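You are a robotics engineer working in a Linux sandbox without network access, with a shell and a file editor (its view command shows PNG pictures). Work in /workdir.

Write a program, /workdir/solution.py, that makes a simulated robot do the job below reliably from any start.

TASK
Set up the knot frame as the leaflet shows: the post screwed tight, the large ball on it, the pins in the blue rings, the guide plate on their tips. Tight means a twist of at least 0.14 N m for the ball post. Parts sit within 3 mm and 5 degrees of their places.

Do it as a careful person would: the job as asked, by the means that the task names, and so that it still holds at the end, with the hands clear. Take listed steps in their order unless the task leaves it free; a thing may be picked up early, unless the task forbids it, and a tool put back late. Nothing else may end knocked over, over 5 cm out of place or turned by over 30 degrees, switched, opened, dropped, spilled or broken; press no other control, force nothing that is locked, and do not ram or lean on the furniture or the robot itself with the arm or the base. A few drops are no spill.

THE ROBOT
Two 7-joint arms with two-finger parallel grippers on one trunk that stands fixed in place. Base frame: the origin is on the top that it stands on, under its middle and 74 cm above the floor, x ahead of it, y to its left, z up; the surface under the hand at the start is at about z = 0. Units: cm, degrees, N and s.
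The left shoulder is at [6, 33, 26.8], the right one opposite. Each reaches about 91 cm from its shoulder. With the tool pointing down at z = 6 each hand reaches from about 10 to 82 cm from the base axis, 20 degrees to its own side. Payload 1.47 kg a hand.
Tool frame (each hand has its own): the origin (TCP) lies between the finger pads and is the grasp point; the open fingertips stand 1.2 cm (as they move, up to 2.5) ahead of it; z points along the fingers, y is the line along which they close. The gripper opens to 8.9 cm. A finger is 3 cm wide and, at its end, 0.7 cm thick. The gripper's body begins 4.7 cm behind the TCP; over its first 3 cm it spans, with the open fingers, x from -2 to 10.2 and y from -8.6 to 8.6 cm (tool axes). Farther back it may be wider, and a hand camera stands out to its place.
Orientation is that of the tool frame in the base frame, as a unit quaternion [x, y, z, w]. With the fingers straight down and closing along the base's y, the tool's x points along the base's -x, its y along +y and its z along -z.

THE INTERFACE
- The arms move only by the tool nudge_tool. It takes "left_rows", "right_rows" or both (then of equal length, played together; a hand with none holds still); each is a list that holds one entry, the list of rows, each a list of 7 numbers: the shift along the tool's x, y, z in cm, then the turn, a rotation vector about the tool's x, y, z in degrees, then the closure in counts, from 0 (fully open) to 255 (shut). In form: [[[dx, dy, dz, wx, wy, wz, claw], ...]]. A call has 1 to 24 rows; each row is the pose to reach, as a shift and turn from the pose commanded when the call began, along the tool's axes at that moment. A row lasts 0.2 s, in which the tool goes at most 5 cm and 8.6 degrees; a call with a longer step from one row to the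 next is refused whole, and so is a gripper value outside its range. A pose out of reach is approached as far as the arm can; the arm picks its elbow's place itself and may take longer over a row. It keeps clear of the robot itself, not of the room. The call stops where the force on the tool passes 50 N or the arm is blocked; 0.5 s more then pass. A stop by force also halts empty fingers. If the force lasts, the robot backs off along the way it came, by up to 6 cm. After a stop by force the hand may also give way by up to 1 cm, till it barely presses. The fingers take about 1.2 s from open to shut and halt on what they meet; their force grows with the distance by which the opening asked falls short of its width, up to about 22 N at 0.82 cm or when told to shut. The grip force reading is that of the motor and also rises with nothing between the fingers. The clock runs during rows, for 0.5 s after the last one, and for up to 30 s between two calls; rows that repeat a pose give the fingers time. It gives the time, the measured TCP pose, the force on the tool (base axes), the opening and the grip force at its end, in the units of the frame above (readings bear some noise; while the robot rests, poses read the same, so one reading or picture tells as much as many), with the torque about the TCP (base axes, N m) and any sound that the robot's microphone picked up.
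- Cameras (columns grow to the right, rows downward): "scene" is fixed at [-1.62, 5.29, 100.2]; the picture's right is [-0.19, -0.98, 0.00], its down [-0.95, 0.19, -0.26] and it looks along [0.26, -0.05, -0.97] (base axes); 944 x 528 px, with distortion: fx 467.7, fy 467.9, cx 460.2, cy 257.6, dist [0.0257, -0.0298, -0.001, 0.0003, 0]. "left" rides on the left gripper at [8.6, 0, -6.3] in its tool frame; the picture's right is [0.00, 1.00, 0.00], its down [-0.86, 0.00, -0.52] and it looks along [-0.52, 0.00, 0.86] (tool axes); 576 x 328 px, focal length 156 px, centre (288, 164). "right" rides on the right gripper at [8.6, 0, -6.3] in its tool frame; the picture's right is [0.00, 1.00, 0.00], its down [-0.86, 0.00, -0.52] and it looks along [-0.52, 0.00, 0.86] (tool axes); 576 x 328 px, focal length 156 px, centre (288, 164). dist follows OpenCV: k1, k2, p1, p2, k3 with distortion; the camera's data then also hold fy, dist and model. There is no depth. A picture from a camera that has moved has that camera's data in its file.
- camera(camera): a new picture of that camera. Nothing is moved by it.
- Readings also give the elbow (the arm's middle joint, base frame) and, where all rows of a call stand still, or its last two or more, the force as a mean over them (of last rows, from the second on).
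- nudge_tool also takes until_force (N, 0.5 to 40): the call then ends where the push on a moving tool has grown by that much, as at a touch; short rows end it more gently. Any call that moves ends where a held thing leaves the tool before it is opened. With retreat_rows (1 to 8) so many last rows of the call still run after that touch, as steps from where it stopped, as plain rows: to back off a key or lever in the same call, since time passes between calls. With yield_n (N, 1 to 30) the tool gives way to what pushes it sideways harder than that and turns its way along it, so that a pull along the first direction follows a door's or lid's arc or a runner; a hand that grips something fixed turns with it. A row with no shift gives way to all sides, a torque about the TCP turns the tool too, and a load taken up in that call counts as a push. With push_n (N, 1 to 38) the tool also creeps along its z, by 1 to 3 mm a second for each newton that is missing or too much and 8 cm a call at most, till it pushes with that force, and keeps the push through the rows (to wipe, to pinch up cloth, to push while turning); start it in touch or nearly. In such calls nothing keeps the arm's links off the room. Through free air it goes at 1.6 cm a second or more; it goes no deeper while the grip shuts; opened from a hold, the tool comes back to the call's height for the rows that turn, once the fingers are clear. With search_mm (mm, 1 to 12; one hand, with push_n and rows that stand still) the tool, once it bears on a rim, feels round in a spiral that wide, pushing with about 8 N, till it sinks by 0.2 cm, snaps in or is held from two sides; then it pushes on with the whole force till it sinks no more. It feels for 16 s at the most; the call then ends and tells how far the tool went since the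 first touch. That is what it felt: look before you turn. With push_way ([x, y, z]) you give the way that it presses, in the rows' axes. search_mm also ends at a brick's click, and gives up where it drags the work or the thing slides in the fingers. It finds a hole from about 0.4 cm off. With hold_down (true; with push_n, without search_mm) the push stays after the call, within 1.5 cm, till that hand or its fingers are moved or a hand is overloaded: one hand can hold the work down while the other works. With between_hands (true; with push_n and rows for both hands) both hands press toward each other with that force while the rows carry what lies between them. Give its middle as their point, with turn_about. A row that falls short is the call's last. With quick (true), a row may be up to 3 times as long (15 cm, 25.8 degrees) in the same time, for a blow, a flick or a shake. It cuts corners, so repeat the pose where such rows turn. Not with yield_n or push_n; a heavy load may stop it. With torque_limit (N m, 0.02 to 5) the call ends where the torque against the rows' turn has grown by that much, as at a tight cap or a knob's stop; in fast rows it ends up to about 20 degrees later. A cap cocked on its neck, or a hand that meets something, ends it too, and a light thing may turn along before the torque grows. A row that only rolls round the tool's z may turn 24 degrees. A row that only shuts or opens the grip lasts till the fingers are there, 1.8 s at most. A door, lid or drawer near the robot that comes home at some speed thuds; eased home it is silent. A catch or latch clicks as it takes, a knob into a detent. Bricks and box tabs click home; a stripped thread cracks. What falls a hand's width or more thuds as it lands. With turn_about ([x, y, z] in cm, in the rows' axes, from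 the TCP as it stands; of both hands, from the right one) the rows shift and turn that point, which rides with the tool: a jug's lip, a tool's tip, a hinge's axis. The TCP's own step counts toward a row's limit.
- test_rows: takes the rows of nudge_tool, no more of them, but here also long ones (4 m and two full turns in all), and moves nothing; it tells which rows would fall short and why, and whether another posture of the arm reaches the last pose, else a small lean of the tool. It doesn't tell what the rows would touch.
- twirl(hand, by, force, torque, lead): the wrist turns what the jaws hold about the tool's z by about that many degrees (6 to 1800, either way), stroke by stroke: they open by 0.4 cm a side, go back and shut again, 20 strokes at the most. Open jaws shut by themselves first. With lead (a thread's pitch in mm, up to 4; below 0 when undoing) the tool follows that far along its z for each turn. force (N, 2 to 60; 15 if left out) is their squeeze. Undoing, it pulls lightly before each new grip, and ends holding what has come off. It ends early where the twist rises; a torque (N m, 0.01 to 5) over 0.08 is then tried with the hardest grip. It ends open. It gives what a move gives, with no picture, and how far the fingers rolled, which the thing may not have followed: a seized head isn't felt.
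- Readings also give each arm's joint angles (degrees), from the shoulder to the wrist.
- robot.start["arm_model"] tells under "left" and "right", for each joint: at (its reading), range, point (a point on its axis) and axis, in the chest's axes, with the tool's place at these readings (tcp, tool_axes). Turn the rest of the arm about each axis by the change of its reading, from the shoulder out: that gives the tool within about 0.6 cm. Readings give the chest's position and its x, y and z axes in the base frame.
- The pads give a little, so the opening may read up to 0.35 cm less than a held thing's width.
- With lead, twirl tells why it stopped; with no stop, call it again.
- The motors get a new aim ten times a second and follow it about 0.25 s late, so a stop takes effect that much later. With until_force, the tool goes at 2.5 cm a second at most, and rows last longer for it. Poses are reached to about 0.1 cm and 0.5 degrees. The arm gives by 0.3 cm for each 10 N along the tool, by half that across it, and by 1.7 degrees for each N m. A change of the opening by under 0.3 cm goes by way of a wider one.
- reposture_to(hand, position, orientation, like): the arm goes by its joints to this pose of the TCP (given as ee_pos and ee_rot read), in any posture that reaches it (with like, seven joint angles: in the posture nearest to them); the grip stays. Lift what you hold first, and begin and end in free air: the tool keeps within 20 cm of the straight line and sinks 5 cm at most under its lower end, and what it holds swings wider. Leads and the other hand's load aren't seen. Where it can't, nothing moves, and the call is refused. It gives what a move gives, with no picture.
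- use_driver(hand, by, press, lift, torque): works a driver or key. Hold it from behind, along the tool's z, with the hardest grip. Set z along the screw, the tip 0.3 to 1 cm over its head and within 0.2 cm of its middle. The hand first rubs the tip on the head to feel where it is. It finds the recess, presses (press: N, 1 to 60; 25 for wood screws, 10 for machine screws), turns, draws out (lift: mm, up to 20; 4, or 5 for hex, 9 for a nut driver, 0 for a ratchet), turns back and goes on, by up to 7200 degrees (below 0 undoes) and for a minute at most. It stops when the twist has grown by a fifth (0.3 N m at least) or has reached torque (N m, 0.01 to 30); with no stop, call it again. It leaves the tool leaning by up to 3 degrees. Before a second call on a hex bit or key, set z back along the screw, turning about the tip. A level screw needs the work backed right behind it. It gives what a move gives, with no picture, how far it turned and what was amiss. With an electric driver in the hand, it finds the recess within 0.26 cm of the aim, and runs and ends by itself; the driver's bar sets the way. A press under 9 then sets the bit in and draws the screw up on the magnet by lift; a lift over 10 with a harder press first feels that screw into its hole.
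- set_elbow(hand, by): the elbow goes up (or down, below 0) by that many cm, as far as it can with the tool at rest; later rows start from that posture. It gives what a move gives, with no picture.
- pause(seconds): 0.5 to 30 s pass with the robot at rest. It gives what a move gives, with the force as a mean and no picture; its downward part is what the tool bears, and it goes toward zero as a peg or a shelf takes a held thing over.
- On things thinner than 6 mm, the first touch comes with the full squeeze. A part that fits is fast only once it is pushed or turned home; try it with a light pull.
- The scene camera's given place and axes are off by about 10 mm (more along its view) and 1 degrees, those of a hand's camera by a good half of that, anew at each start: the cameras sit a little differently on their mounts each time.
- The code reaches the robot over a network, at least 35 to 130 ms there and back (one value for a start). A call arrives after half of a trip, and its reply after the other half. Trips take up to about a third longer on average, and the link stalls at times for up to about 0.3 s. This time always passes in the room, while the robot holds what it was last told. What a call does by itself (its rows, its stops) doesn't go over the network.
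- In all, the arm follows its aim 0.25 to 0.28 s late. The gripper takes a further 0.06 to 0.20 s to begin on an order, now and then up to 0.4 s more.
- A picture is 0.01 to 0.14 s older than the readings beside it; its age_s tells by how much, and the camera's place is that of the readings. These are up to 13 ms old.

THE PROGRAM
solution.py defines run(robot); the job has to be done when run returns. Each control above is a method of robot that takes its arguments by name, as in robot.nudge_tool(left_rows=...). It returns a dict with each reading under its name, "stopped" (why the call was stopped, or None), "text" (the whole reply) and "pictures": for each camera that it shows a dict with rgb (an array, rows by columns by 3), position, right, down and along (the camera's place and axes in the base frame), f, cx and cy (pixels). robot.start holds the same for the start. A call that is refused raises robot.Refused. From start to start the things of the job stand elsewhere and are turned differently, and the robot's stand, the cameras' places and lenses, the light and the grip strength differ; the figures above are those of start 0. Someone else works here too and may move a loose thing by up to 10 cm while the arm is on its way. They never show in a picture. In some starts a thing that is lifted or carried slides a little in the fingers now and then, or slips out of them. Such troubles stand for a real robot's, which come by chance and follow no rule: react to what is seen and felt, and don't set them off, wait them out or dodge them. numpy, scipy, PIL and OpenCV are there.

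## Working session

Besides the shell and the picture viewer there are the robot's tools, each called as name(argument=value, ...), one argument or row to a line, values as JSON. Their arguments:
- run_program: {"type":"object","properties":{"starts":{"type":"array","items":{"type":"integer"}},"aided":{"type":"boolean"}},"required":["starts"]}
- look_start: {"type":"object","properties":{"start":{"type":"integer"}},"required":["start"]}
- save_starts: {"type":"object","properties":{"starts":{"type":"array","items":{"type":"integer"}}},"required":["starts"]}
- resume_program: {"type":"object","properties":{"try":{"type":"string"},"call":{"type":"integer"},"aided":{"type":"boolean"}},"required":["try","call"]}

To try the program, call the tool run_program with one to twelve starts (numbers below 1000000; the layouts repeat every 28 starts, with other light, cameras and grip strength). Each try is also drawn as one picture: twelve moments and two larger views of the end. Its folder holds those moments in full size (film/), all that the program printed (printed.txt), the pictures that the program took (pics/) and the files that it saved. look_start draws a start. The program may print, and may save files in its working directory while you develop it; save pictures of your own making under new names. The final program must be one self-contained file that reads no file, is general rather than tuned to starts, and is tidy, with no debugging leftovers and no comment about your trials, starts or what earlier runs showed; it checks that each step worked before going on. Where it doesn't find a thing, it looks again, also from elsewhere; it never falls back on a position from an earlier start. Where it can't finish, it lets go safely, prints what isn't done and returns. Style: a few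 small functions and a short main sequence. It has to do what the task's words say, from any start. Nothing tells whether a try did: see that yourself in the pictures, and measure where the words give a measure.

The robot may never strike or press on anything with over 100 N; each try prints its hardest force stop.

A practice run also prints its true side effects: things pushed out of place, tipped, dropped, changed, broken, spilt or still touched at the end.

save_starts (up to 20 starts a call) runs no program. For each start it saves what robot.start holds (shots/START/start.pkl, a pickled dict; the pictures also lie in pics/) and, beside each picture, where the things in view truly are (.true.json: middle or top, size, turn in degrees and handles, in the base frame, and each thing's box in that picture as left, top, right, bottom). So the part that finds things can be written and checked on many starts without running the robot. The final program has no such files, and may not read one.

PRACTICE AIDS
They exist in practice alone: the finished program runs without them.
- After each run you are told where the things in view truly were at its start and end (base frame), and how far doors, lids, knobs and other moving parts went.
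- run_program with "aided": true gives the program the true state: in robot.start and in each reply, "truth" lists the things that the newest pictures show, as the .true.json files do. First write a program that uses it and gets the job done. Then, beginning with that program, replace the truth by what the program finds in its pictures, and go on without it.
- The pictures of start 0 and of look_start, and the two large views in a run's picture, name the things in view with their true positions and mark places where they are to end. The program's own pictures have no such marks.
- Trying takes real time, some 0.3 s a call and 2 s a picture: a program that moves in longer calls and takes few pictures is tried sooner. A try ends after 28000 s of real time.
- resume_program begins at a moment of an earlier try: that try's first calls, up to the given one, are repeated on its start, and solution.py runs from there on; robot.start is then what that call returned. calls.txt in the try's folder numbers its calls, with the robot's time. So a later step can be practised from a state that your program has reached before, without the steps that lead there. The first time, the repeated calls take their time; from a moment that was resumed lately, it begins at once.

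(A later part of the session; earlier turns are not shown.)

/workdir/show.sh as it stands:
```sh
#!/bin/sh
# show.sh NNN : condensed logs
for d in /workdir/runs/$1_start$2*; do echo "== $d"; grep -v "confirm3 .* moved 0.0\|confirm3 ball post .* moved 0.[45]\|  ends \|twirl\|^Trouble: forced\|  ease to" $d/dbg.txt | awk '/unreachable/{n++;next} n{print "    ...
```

```bash
cd /workdir && for s in 7 9 13; do ./show.sh 020 $s 150 | sed '/^Traceback/,$d' | grep -v "^    base\|SURVEY"; done
```

```text
== /workdir/runs/020_start7
[76] PICK pin block at 28.38 20.87 1.25 right yaw -113 lean -0,-0 open 8.2 room 3.0
[121]     stop 28.26 4.00 4.00 aim 28.25 4.03 3.76 gap 5.6 
[142] PICK ball post at 17.67 -9.15 1.60 right yaw -150 lean 0,0 open 4.8 room 2.3
[165] FORCED DROP ball post 26.57 2.15 10.94
[198]   locate ball post True [0.44, 0.92, 0.64, 0.39, 0.51, 0.4, -0.08] 19.96 -6.14 1.60 tilt 0 err -0.04 -0.04 0
[212]   locate ball post True [0.5, 0.94, 0.34, 0.53, 0.42, 0.33, 0.94] 19.98 -6.14 1.60 tilt 0 err -0.02 -0.04 0
[212] PICK ball post at 19.98 -6.14 1.60 right yaw 180 lean 0,0 open 4.8 room 0.9
[247]     stop 28.39 4.07 7.37 aim 28.37 4.14 7.22 gap 2.16 
[270] PICK ball post at 28.28 3.99 5.81 right yaw -121 lean 0,0 open 3.6 room 1.6
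[420] PICK large ball at 33.39 -6.07 1.90 right yaw -105 lean 0,-15 open 6.4 room 1.0
[436]   confirm1 large ball 0.64 moved 0.05 err 0.02 -0.05 0
[451]     stop 28.03 4.23 10.05 aim 28.00 4.20 9.86 gap 3.76 
[472] PICK pin at 26.49 -9.22 6.15 right yaw 150 lean 0,0 open 3.4 room 2.5
[497] FORCED DROP pin 26.31 1.90 12.09
[532]   locate pin False [0.11, 0.02, 0.52, 0.48, 0.53, 0.27, 0.11]   err 0.31 -2.00 3.39 tilt 0.5/21 head 178/171.0
[551]   locate pin True [0.72, 0.72, 0.76, 0.75, 0.76, 0.73, 0.7] 26.28 3.96 6.95 tilt 0 err 0.28 0.06 -1.75 tilt 0.0/21 head 0/171.0
[565]   locate pin False [-0.01]   err 0.28 0.06 -1.75 tilt 0.0/21 head 0/171.0
[592]   locate pin True [0.63, 0.49, -0.08, 0.35, 0.77, 0.73, 0.46] 26.38 7.63 8.14 tilt 18 err 0.38 3.73 -0.56 tilt 18.3/21 head 56/171.0
[606]   locate pin False [0.38]   err 0.38 3.73 -0.56 tilt 18.3/21 head 56/171.0
[618]   locate pin False [0.42]   err 0.38 3.73 -0.56 tilt 18.3/21 head 56/171.0
[628]   locate pin True [0.32] 26.28 3.96 6.95 tilt 0 err 0.28 0.06 -1.75 tilt 0.0/21 head 0/171.0
[641]   locate pin False [0.08]   err 0.28 0.06 -1.75 tilt 0.0/21 head 0/171.0
[653]   locate pin False [-0.02]   err 0.28 0.06 -1.75 tilt 0.0/21 head 0/171.0
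[666]   locate pin False [0.49]   err 0.28 0.06 -1.75 tilt 0.0/21 head 0/171.0
[678]   locate pin False [-0.08]   err 0.28 0.06 -1.75 tilt 0.0/21 head 0/171.0
[704]   locate pin False [0.02]   err 0.28 0.06 -1.75 tilt 0.0/21 head 0/171.0
[732]   locate pin False [0.2]   err 0.28 0.06 -1.75 tilt 0.0/21 head 0/171.0
[744]   locate pin False [0.26]   err 0.28 0.06 -1.75 tilt 0.0/21 head 0/171.0
[756]   locate pin False [0.16]   err 0.28 0.06 -1.75 tilt 0.0/21 head 0/171.0
[783]   locate pin False [0.24]   err 0.28 0.06 -1.75 tilt 0.0/21 head 0/171.0
Trouble: the pin is nowhere to be seen
[821]   locate pin True [0.28, 0.82, 0.05, -0.04, 0.57, 0.2, -0.22] 25.96 3.90 8.78 tilt 21 err -0.04 0 0.08 tilt 20.9/21 head 98/171.0
[835]   locate pin True [0.85] 25.98 3.85 8.72 tilt 21 err -0.02 -0.05 0.02 tilt 21.3/21 head 97/171.0
[835] PICK pin at 25.98 3.85 8.72 right yaw -83 lean 0,0 open 3.4 room 0.5
[855]   grip 0.92 change 0 0 0 err 0.03 -0.24 -0.07 tilt 21.4/21 head 95/171.0
[860]   grip 0.93 change 0 0 0 err -0.16 -0.10 -0.11
[868]     stop 25.86 1.54 14.12 aim 25.86 1.56 12.83 gap 0.83 
[874]     stop 25.98 1.61 14.16 aim 25.93 1.64 12.83 gap 0.83 
[902] PICK pin at 30.03 -11.09 6.15 right yaw 150 lean 0,0 open 3.4 room 2.5
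[929] FORCED DROP pin 28.38 -6.08 18.05
[965]   locate pin True [0.9, 0.89, 0.88, 0.87, 0.87, 0.89, 0.0] 36.32 -2.55 0.40 tilt 90 err -0.28 -0.25 0 tilt 90.0/90 head -97/170.0
[980]   locate pin True [0.77] 36.21 -2.64 0.59 tilt 88 err -0.39 -0.34 0.19 tilt 88.1/90 head 83/170.0
[980]   felt False head 83
[980] PICK pin at 36.21 -2.64 0.59 right yaw -97 lean 0,0 open 3.4 room 0.5
[993]   confirm1 pin 0.82 moved 0.57 err -0.38 0.23 0.19 tilt 88.1/90 head 84/170.0
[999]   confirm1 pin 0.83 moved 0.15 err -0.45 0.11 0.19 tilt 88.1/90 head 81/170.0
[1005]   grip 0.90 change 0 0 0 err 0.01 0 0.16 tilt 88.3/90 head 81/171.0
[1046]   locate pin True [0.93, 0.91, 0.94, 0.91, 0.93, 0.92, 0.91] 35.69 20.84 0.40 tilt 90 err -0.01 -0.06 0 tilt 90.0/90 head 81/170.0
[1082]   locate pin False [0.0]   err -6.51 5.34 0 tilt 90.0/90 head 81/-9.0
[1108]   locate pin True [0.92, 0.82, 0.89, 0.76, 0.83, 0.69, 0.0] 41.98 15.49 0.40 tilt 90 err -0.22 -0.01 0 tilt 90.0/90 head -101/-9.0
[1134]   locate pin True [0.86] 41.67 15.25 0.40 tilt 90 err -0.53 -0.25 0 tilt 90.0/90 head 81/-9.0
[1134] PICK pin at 41.67 15.25 0.40 left yaw 81 lean 0,-0 open 2.4 room 1.4
[1141]   confirm1 pin 0.94 moved 0.16 err -0.69 -0.28 0 tilt 90.0/90 head 78/-9.0
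[1144]   confirm1 pin 0.95 moved 0.25 err -0.75 -0.53 0 tilt 90.0/90 head 78/-9.0
[1147]   confirm1 pin 0.93 moved 0.30 err -0.83 -0.82 0 tilt 90.0/90 head 77/-9.0
[1151]     pinch 0.01 43.28 22.60 2.72
[1156]     pinch 0.59 43.16 21.95 2.70
[1158]   felt True head 77
[1158] PICK pin at 41.37 14.68 0.40 left yaw -103 lean 0,0 open 2.1 room 1.5
[1181]   grip 0.91 change 0 0 0 err -0.09 -0.70 0 tilt 90.0/90 head 79/-11.0
== /workdir/runs/020_start9
[109] PICK pin block at 17.70 -21.27 1.25 left yaw 108 lean -0,15 open 8.2 room 1.3
[117]   confirm1 pin block 0.45 moved 0.09 err -0.01 -0.07 -0.05 yaw -0.3
[121]   confirm1 pin block 0.56 moved 0.05 err -0.03 -0.03 -0.05 yaw -0.2
[124]   confirm1 pin block 0.61 moved 0.03 err -0.06 -0.01 -0.05 yaw -0.1
[128]   grip 0.44 change -0.02 -0.02 0.15 err 0 -0.03 0.13 yaw -0.2
[131]   grip 0.71 change 0 -0.02 0.03 err 0.01 0 0.16 yaw -0.3
[144]     stop 28.36 -10.67 4.36 aim 28.33 -10.62 4.02 gap 5.6 
[165]   confirm3 pin block 0.88 moved 0.12 err 0.03 -0.04 0.06 yaw -0.0
[165] PICK ball post at 14.73 -6.01 1.82 left yaw 120 lean 0,0 open 4.8 room 2.4
[189] FORCED DROP ball post 21.62 -8.54 9.09
[222]     signs 0.01 0 
[222]   locate ball post True [0.81, 0.61, 0.6, 0.07] 18.29 -4.37 1.10 tilt 90 err -0.01 0.03 0 tilt 90.0/90 head 31/120.0
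[236]     signs 0.04 0.02 
[236]   locate ball post True [0.96, 0.96, 0.96, 0.96] 18.26 -4.35 1.10 tilt 90 err -0.04 0.05 0 tilt 90.0/90 head 30/120.0
[236] PICK ball post at 18.26 -4.35 1.10 left yaw -150 lean -0,-15 open 4.8 room 1.2
[250]     signs 0.02 0 
[257]     signs 0.02 0 
[271]   grip 0.91 change 0 -0.01 0.18 err -0.05 0.07 -0.06
[278]     stop 28.44 -9.15 6.85 aim 28.33 -9.04 5.86 gap 2.17 stopped in row 23 (left hand): the arm was blocked (forearm on something outside); the c
[285]     stop 28.35 -8.99 6.65 aim 28.29 -9.02 5.86 gap 2.17 stopped in row 10 (left hand): the arm was blocked (forearm on something outside); the c
[291]     stop 28.32 -9.03 6.70 aim 28.31 -9.04 5.86 gap 2.17 
[297]     stop 28.27 -9.08 6.78 aim 28.27 -9.10 5.86 gap 2.17 
[304]     stop 28.35 -9.04 6.68 aim 28.45 -9.02 5.86 gap 2.17 
[310]     stop 28.37 -8.98 6.54 aim 28.25 -8.93 5.86 gap 2.17 stopped in row 9 (left hand): the arm was blocked (forearm on something outside); the co
[316]     stop 28.24 -8.97 6.37 aim 28.23 -8.92 5.86 gap 2.17 stopped in row 9 (left hand): the arm was blocked (forearm on something outside); the co
[321]     stop 28.00 -3.70 8.29 aim 26.31 -11.23 12.40 gap 3.32 stopped in row 2 (left hand): the arm was blocked (forearm on something outside); the 
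Trouble: the left hand did not get where it should
   (5 unreachable)
[339] PICK ball post at 28.27 -11.01 5.84 left yaw 117 lean -0,-0 open 3.6 room 1.5
   (5 unreachable)
[466]   confirm2 ball post 0.91 moved 0.47 err -0.01 -0.01 0.07 tilt 1.1/0
   (15 unreachable)
[483] PICK large ball at 26.63 -35.66 1.90 right yaw 105 lean 0,0 open 6.4 room 2.9
[490]   confirm1 large ball 0.87 moved 0.16 err -0.05 0 0
[502]   grip 0.85 change 0 -0.04 -0.01 err -0.08 0.15 0.01
[515]     stop 28.30 -10.96 10.23 aim 28.29 -10.97 9.97 gap 3.73 
[537] PICK pin at 26.47 -24.26 6.15 right yaw 150 lean 0,0 open 3.4 room 2.5
[566] FORCED DROP pin 26.36 -9.00 12.00
[608]   locate pin True [0.07, 0.65, 0.41, 0.31, 0.53, 0.42, 0.65] 26.34 -9.03 6.95 tilt 0 err 0.04 -0.03 -0.05
[622]   locate pin True [0.64] 26.34 -9.03 6.95 tilt 0 err 0.04 -0.03 -0.05
[622] PICK pin at 30.00 -26.13 6.15 right yaw 150 lean 0,0 open 3.4 room 2.5
[642] FORCED DROP pin 28.41 -20.44 16.98
[682]   locate pin True [0.92, 0.75, 0.7, 0.92, 0.91, 0.76, -0.04] 27.94 -19.09 0.40 tilt 90 err 0.24 -0.29 0 tilt 90.0/90 head -8/81.0
[700]   locate pin True [0.91] 27.74 -19.00 0.40 tilt 90 err 0.04 -0.20 0 tilt 90.0/90 head -8/81.0
[700]   felt False head -8
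[700] PICK pin at 27.74 -19.00 0.40 right yaw 172 lean -0,-15 open 1.5 room 0.1
[709]   confirm1 pin 0.86 moved 0.29 err 0.32 -0.27 0 tilt 90.0/90 head -9/81.0
[716]     stop 30.84 -19.54 2.93 aim 30.76 -19.50 2.88 gap 1.49 
[716]   confirm1 pin 0.90 moved 0.27 err 0.57 -0.33 0 tilt 90.0/90 head -9/81.0
[721]   grip 0.83 change 0 0 0 err 0.57 -0.19 -0.01 tilt 90.0/90 head -9/80.0
[728]   grip 0.83 change 0 0 0 err 0.59 -0.07 -0.01 tilt 90.1/90 head 0/89.0
[777]   locate pin True [0.92, 0.92, 0.95, 0.28, 0.45, 0.21, 0.95] 17.73 6.92 0.40 tilt 90 err 0.33 -0.18 0 tilt 90.0/90 head -1/89.0
[794]   locate pin True [0.93] 17.52 6.98 0.40 tilt 90 err 0.12 -0.12 0 tilt 90.0/90 head -0/89.0
[794] PICK pin at 17.52 6.98 0.40 right yaw 180 lean 0,0 open 2.4 room 3.0
[809]     pinch 0.0 25.71 6.97 2.57
[814]     pinch 0.0 25.20 6.95 2.56
[820]     pinch 0.0 24.57 6.96 2.63
[825]     pinch 0.78 23.95 6.96 2.61
[826]   felt True head -179
[826] PICK pin at 17.70 6.91 0.40 right yaw 1 lean 0,0 open 3.4 room 1.9
[842]   confirm1 pin 0.75 moved 0.22 err 0.11 -0.14 0 tilt 90.0/90 head 180/89.0
[846]   confirm1 pin 0.80 moved 0.27 err 0.14 -0.08 0 tilt 90.0/90 head 180/89.0
[851]   grip 0.82 change 0 0 0 err 0.14 0.05 -0.02 tilt 90.0/90 head 179/89.0
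[895] PICK pin at 33.54 -28.00 6.15 right yaw 150 lean 0,0 open 3.4 room 2.5
[916] FORCED DROP pin 26.37 -13.04 17.05
[948]   locate pin False [0.32, 0.31, 0.26, 0.23, 0.17, 0.12, -0.06]   err -3.93 -0.04 10.05
[967]   locate pin True [0.44, 0.57, 0.59, 0.57, 0.62, 0.69, 0.44] 27.30 -14.21 11.87 tilt 14 err -3.00 -1.21 4.87 tilt 13.7/0
[982]   locate pin False [0.4]   err -3.00 -1.21 4.87 tilt 13.7/0
== /workdir/runs/020_start13
[88] PICK pin block at 20.51 4.88 1.25 right yaw -89 lean -0,-0 open 8.2 room 3.0
[119]   grip 0.63 change 0.01 0.05 0.04 err 0.08 0.03 0.15 yaw -0.0
[132]     stop 28.29 -10.95 4.01 aim 28.27 -11.01 3.70 gap 5.61 
[152] PICK ball post at 31.24 0.09 1.60 right yaw -90 lean 0,0 open 4.8 room 2.7
[179] FORCED DROP ball post 28.25 -10.70 9.10
[212]   locate ball post True [0.49, 0.68, 0.75, 0.01] 26.04 -9.83 4.77 tilt 88 err -0.06 0.07 -0.03 tilt 88.0/89 head 140/-131.0
[226]   locate ball post True [0.29, 0.25, 0.59, 0.83] 26.07 -9.87 4.78 tilt 89 err -0.03 0.03 -0.02 tilt 89.2/89 head 139/-131.0
[226] PICK ball post at 26.07 -9.87 4.78 right yaw 139 lean -0,45 open 4.8 room 0.6
[235]     signs 0.01 0 
[239]     signs 0 0 
[242]     signs 0 0 
[242]   confirm1 ball post 0.93 moved 0.21 err -0.08 0.06 -0.02 tilt 89.2/89 head 140/-131.0
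[248]   grip 0.91 change 0 0 -0.29 err -0.06 0.02 -0.31 tilt 89.2/89 head 140/-131.0
[253]   grip 0.89 change 0 0 -0.06 err -0.24 0.24 0.01 tilt 0.6/2
[259]     stop 30.07 -12.61 7.84 aim 29.98 -12.64 6.84 gap 2.14 
[265]     stop 29.91 -12.68 7.87 aim 29.94 -12.68 6.84 gap 2.14 
[271]     stop 30.08 -12.76 7.85 aim 29.99 -12.69 6.84 gap 2.14 
[277]     stop 30.04 -12.70 7.85 aim 29.96 -12.67 6.84 gap 2.14 
[284]     stop 29.84 -12.52 7.05 aim 29.92 -12.59 6.84 gap 2.14 
[306] PICK ball post at 28.32 -11.00 5.83 right yaw -135 lean 0,0 open 3.6 room 1.5
[442] PICK large ball at 40.18 -2.58 1.90 right yaw -135 lean 0,0 open 6.4 room 3.0
[471]     stop 28.23 -10.82 10.22 aim 28.29 -10.91 9.93 gap 3.75 
[493] PICK pin at 26.49 -24.25 6.15 right yaw 150 lean 0,0 open 3.4 room 2.5
[522] FORCED DROP pin 26.05 -9.12 12.14
[565]   locate pin False [0.29, 0.3, 0.6, 0.4, 0.46, 0.38, 0.19]   err 0.25 0.58 3.34 tilt 0.1/9
[578]   locate pin True [0.72, 0.89, 0.42, 0.34, 0.81, 0.55, 0.59] 25.40 -9.06 7.26 tilt 11 err -0.40 0.64 -1.54 tilt 10.9/9
[592]   locate pin True [0.81] 25.49 -9.38 8.47 tilt 12 err -0.31 0.32 -0.33 tilt 12.5/9
[592] PICK pin at 25.49 -9.38 8.47 right yaw -83 lean 0,0 open 3.4 room 0.4
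[606]   confirm1 pin 0.77 moved 0.21 err 0.01 0.44 -0.33 tilt 12.5/9
[611]   grip 0.93 change 0 0 0 err 0.10 0.44 -0.30 tilt 12.5/9
[617]   grip 0.78 change 0 0 0 err -0.24 0.19 -0.30 tilt 0.2/3
[625]     stop 26.16 -8.69 14.02 aim 26.15 -8.76 12.93 gap 0.8 
[631]     stop 26.06 -8.81 14.02 aim 26.11 -8.84 12.93 gap 0.8 
[637]     stop 26.17 -8.87 14.00 aim 26.14 -8.81 12.93 gap 0.8 
[644]     stop 26.06 -8.71 14.03 aim 26.14 -8.78 12.93 gap 0.8 
[650]     stop 26.26 -8.76 14.02 aim 26.19 -8.81 12.93 gap 0.8 
[656]     stop 26.10 -8.75 14.01 aim 26.12 -8.78 12.93 gap 0.8 
[663]     stop 26.13 -8.86 14.01 aim 26.05 -8.91 12.93 gap 0.8 
[669]     stop 25.98 -8.87 14.02 aim 26.01 -8.88 12.93 gap 0.8 
[676]     stop 26.16 -9.03 14.01 aim 26.11 -9.02 12.93 gap 0.8 
[682]     stop 26.33 -8.80 14.00 aim 26.26 -8.86 12.93 gap 0.8 
[689]     stop 26.05 -8.98 13.99 aim 26.04 -8.95 12.93 gap 0.8 
[695]     stop 25.89 -8.70 13.99 aim 25.92 -8.77 12.93 gap 0.8 
[701]     stop 26.11 -8.73 13.98 aim 26.20 -8.77 12.93 gap 0.8 
[707]     stop 26.39 -8.88 14.09 aim 26.27 -8.89 12.93 gap 0.8 
[713]     stop 26.34 -8.88 14.09 aim 26.26 -8.94 12.93 gap 0.8 
[719]     stop 26.17 -8.62 14.07 aim 26.23 -8.63 12.93 gap 0.8 
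[726]     stop 26.27 -9.01 14.07 aim 26.21 -8.94 12.93 gap 0.8 
[732]     stop 25.95 -8.58 14.08 aim 26.00 -8.61 12.93 gap 0.8 
[738]     stop 25.98 -8.77 14.07 aim 25.98 -8.76 12.93 gap 0.8 
[744]     stop 26.22 -8.82 14.06 aim 26.22 -8.82 12.93 gap 0.8 
[750]     stop 26.34 -8.59 14.04 aim 26.31 -8.66 12.93 gap 0.8 
[757]     stop 25.90 -8.93 14.05 aim 25.93 -8.95 12.93 gap 0.8 
[763]     stop 26.12 -8.53 14.07 aim 26.06 -8.60 12.93 gap 0.8 
[770]     stop 26.00 -8.93 14.05 aim 26.06 -8.91 12.93 gap 0.8 
[776]     stop 26.21 -8.88 14.04 aim 26.18 -8.95 12.93 gap 0.8 
Trouble: the pin does not go in
[782]   grip 0.72 change 0 0 0 err -0.35 0.39 -0.32 tilt 0.3/7
[790]   grip 0.75 change 0 0 0 err 0.40 0.14 -0.23 tilt 0.5/7
[843]   locate pin True [0.92, 0.91, 0.91, 0.92, 0.86, 0.8, 0.18] 23.12 8.00 0.40 tilt 90 err 0.02 -0.30 0 tilt 90.0/90 head 15/104.0
[861]   locate pin True [0.9] 23.23 8.04 0.40 tilt 90 err 0.13 -0.26 0 tilt 90.0/90 head 15/104.0
[861] PICK pin at 23.23 8.04 0.40 right yaw -165 lean 0,0 open 2.4 room 3.0
[878]     pinch 0.03 15.53 6.08 2.60
[883]     pinch 0.03 16.10 6.19 2.57
[888]     pinch 0.8 16.77 6.31 2.54
[890]   felt True head 14
[890] PICK pin at 23.46 8.05 0.40 right yaw -166 lean 0,0 open 3.4 room 1.7
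[897]   confirm1 pin 0.94 moved 0.20 err 0.16 -0.11 0 tilt 90.0/90 head 15/106.0
[904]     stop 27.92 9.11 2.46 aim 27.93 9.26 2.56 gap 3.47 
[904]   confirm1 pin 0.92 moved 0.22 err 0.43 -0.12 0 tilt 90.0/90 head 16/106.0
[909]   grip 0.94 change 0 0 0 err 0.43 0.06 0.05 tilt 89.9/90 head 16/105.0
Trouble: there is no free way for the hand
[912]   grip 0.89 change 0 0 0 err 0.41 0.02 0.02 tilt 89.9/90 head 16/105.0
[914]     lost at 22.60 8.30 4.97 gap 0.01  9 (right hand): the held thing left the tool; the comma
Trouble: the pin is not in the fingers
[956]   locate pin True [0.71, 0.9, 0.89, 0.74, 0.75, 0.79, 0.82] 19.18 7.40 0.40 tilt 90 err 0.28 -0.20 0 tilt 90.0/90 head -162/107.0
[975]   locate pin True [0.87] 18.96 7.37 0.40 tilt 90 err 0.06 -0.23 0 tilt 90.0/90 head 17/107.0
[975] PICK pin at 18.96 7.37 0.40 right yaw -163 lean -0,0 open 2.4 room 2.1
[993]     pinch 0.0 26.71 9.72 2.64
[998]     pinch 0.02 26.12 9.60 2.78
[1003]     pinch 0.57 25.55 9.42 2.77
[1004]   felt True head 17
[1004] PICK pin at 18.95 7.38 0.40 right yaw -163 lean 0,0 open 3.4 room 3.0
[1011]   confirm1 pin 0.92 moved 0.17 err -0.12 -0.20 0 tilt 90.0/90 head 16/107.0
[1015]   confirm1 pin 0.93 moved 0.19 err -0.06 -0.20 0 tilt 90.0/90 head 17/106.0
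Trouble: there is no free way for the hand
[1026]   grip 0.92 change 0 0 0 err -0.13 -0.08 0.04 tilt 90.0/90 head 17/107.0
[1029]   grip 0.87 change 0 0 0 err -0.19 -0.02 0.03 tilt 90.0/90 head 17/107.0
[1082]   locate pin True [0.89, 0.91, 0.82, 0.87, 0.75, 0.88, 0.89] 18.11 7.29 0.40 tilt 90 err 0.01 0.19 0 tilt 90.0/90 head -168/107.0
[1101]   locate pin True [0.82] 18.29 7.06 0.40 tilt 90 err 0.19 -0.04 0 tilt 90.0/90 head 14/107.0
[1101] PICK pin at 18.29 7.06 0.40 right yaw -166 lean -0,0 open 2.4 room 2.8
[1112]   confirm1 pin 0.93 moved 0.18 err 0.13 0 0 tilt 90.0/90 head 15/107.0
[1115]   confirm1 pin 0.94 moved 0.21 err -0.03 -0.14 0 tilt 90.0/90 head 16/107.0
[1117]     pinch 0.01 25.89 9.24 2.56
[1122]     pinch 0.0 25.38 9.03 2.59
[1126]     pinch 0.03 24.94 8.96 2.68
[1132]     pinch 0.63 24.39 8.81 2.65
[1134]   felt True head 16
[1134] PICK pin at 18.07 6.96 0.40 right yaw -164 lean 0,0 open 3.4 room 3.0
[1140]   confirm1 pin 0.93 moved 0.22 err 0.12 -0.10 0 tilt 90.0/90 head 17/106.0
[1147]     stop 21.40 7.68 2.47 aim 21.43 7.80 2.56 gap 3.48 
[1152]   grip 0.86 change 0 0 0 err 0.21 0.09 -0.01 tilt 89.9/90 head 16/106.0
Trouble: there is no free way for the hand
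[1155]   grip 0.84 change 0 0 0 err 0.28 0.09 -0.01 tilt 89.9/90 head 16/106.0
```

```bash
cd /workdir && for d in runs/01[2-9]_* runs/020*; do f=$d/dbg.txt; [ -f $f ] || continue; n=$(grep -c "PICK" $f); echo "$d picks $n | $(grep -A1 'lost at' $f | grep -v '^--' | sed 's/; the comma.*//; s/(.* hand)://; s/Trouble: the//; s/is not in the fingers//' | tr '\n' ' ' | cut -c1-230)"; done; grep -h "grip .* change" runs/01[2-9]*/dbg.txt runs/020*/dbg.txt | awk '{ if ($8<-0.35) print }' | cut -c1-100 | head -30
```

```text
runs/012_start23 picks 0 | 
runs/012_start24 picks 0 | 
runs/012_start3 picks 0 | 
runs/012_start8 picks 0 | 
runs/014_start0 picks 10 | 
runs/015_start0 picks 0 | 
runs/016_start0 picks 0 | 
runs/017_start1 picks 3 | 
runs/017_start11 picks 9 | 
runs/017_start4 picks 8 | 
runs/017_start6 picks 12 | 
runs/018_start13 picks 14 | 
runs/018_start5 picks 42 | [2564 v418]     lost at 16.54 8.35 10.14 gap 0.01  7  the held thing left the tool  ball post  
runs/018_start7 picks 19 | 
runs/018_start9 picks 13 | 
runs/019_start10 picks 10 | 
runs/019_start12 picks 10 | 
runs/019_start14 picks 12 | [237 v35]     lost at 39.39 20.63 10.45 gap 0.01  8  the held thing left the tool  ball post  
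runs/019_start17 picks 10 | 
runs/019_start19 picks 9 | 
runs/019_start21 picks 9 | 
runs/019_start22 picks 11 | 
runs/019_start25 picks 9 | 
runs/019_start27 picks 10 | [232 v34]     lost at 13.94 17.77 10.12 gap 0.0  8  the held thing left the tool  pin block  
runs/019_start8 picks 10 | 
runs/020_start13 picks 13 | [914 v93]     lost at 22.60 8.30 4.97 gap 0.01  9  the held thing left the tool  pin  
runs/020_start5 picks 7 | 
runs/020_start7 picks 11 | 
runs/020_start9 picks 11 | 
[233 v38]   grip 0.76 change 0.05 -0.01 -0.95 err -0.03 -0.03 -0.04 yaw -0.3 tilt 0.9/3
[473 v72]   grip 0.76 change 0.00 -0.00 -2.00 err -0.02 -0.11 -0.10 tilt 179.2/179 head 71/-104.0
[1272 v208]   grip 0.67 change 0.00 -0.00 -2.14 err 0.09 -0.05 -0.08 tilt 179.6/180 head -158/-168.0
[1071 v102]   grip 0.75 change -0.00 -0.01 -0.71 err -0.03 0.03 0.02 yaw -0.2
```

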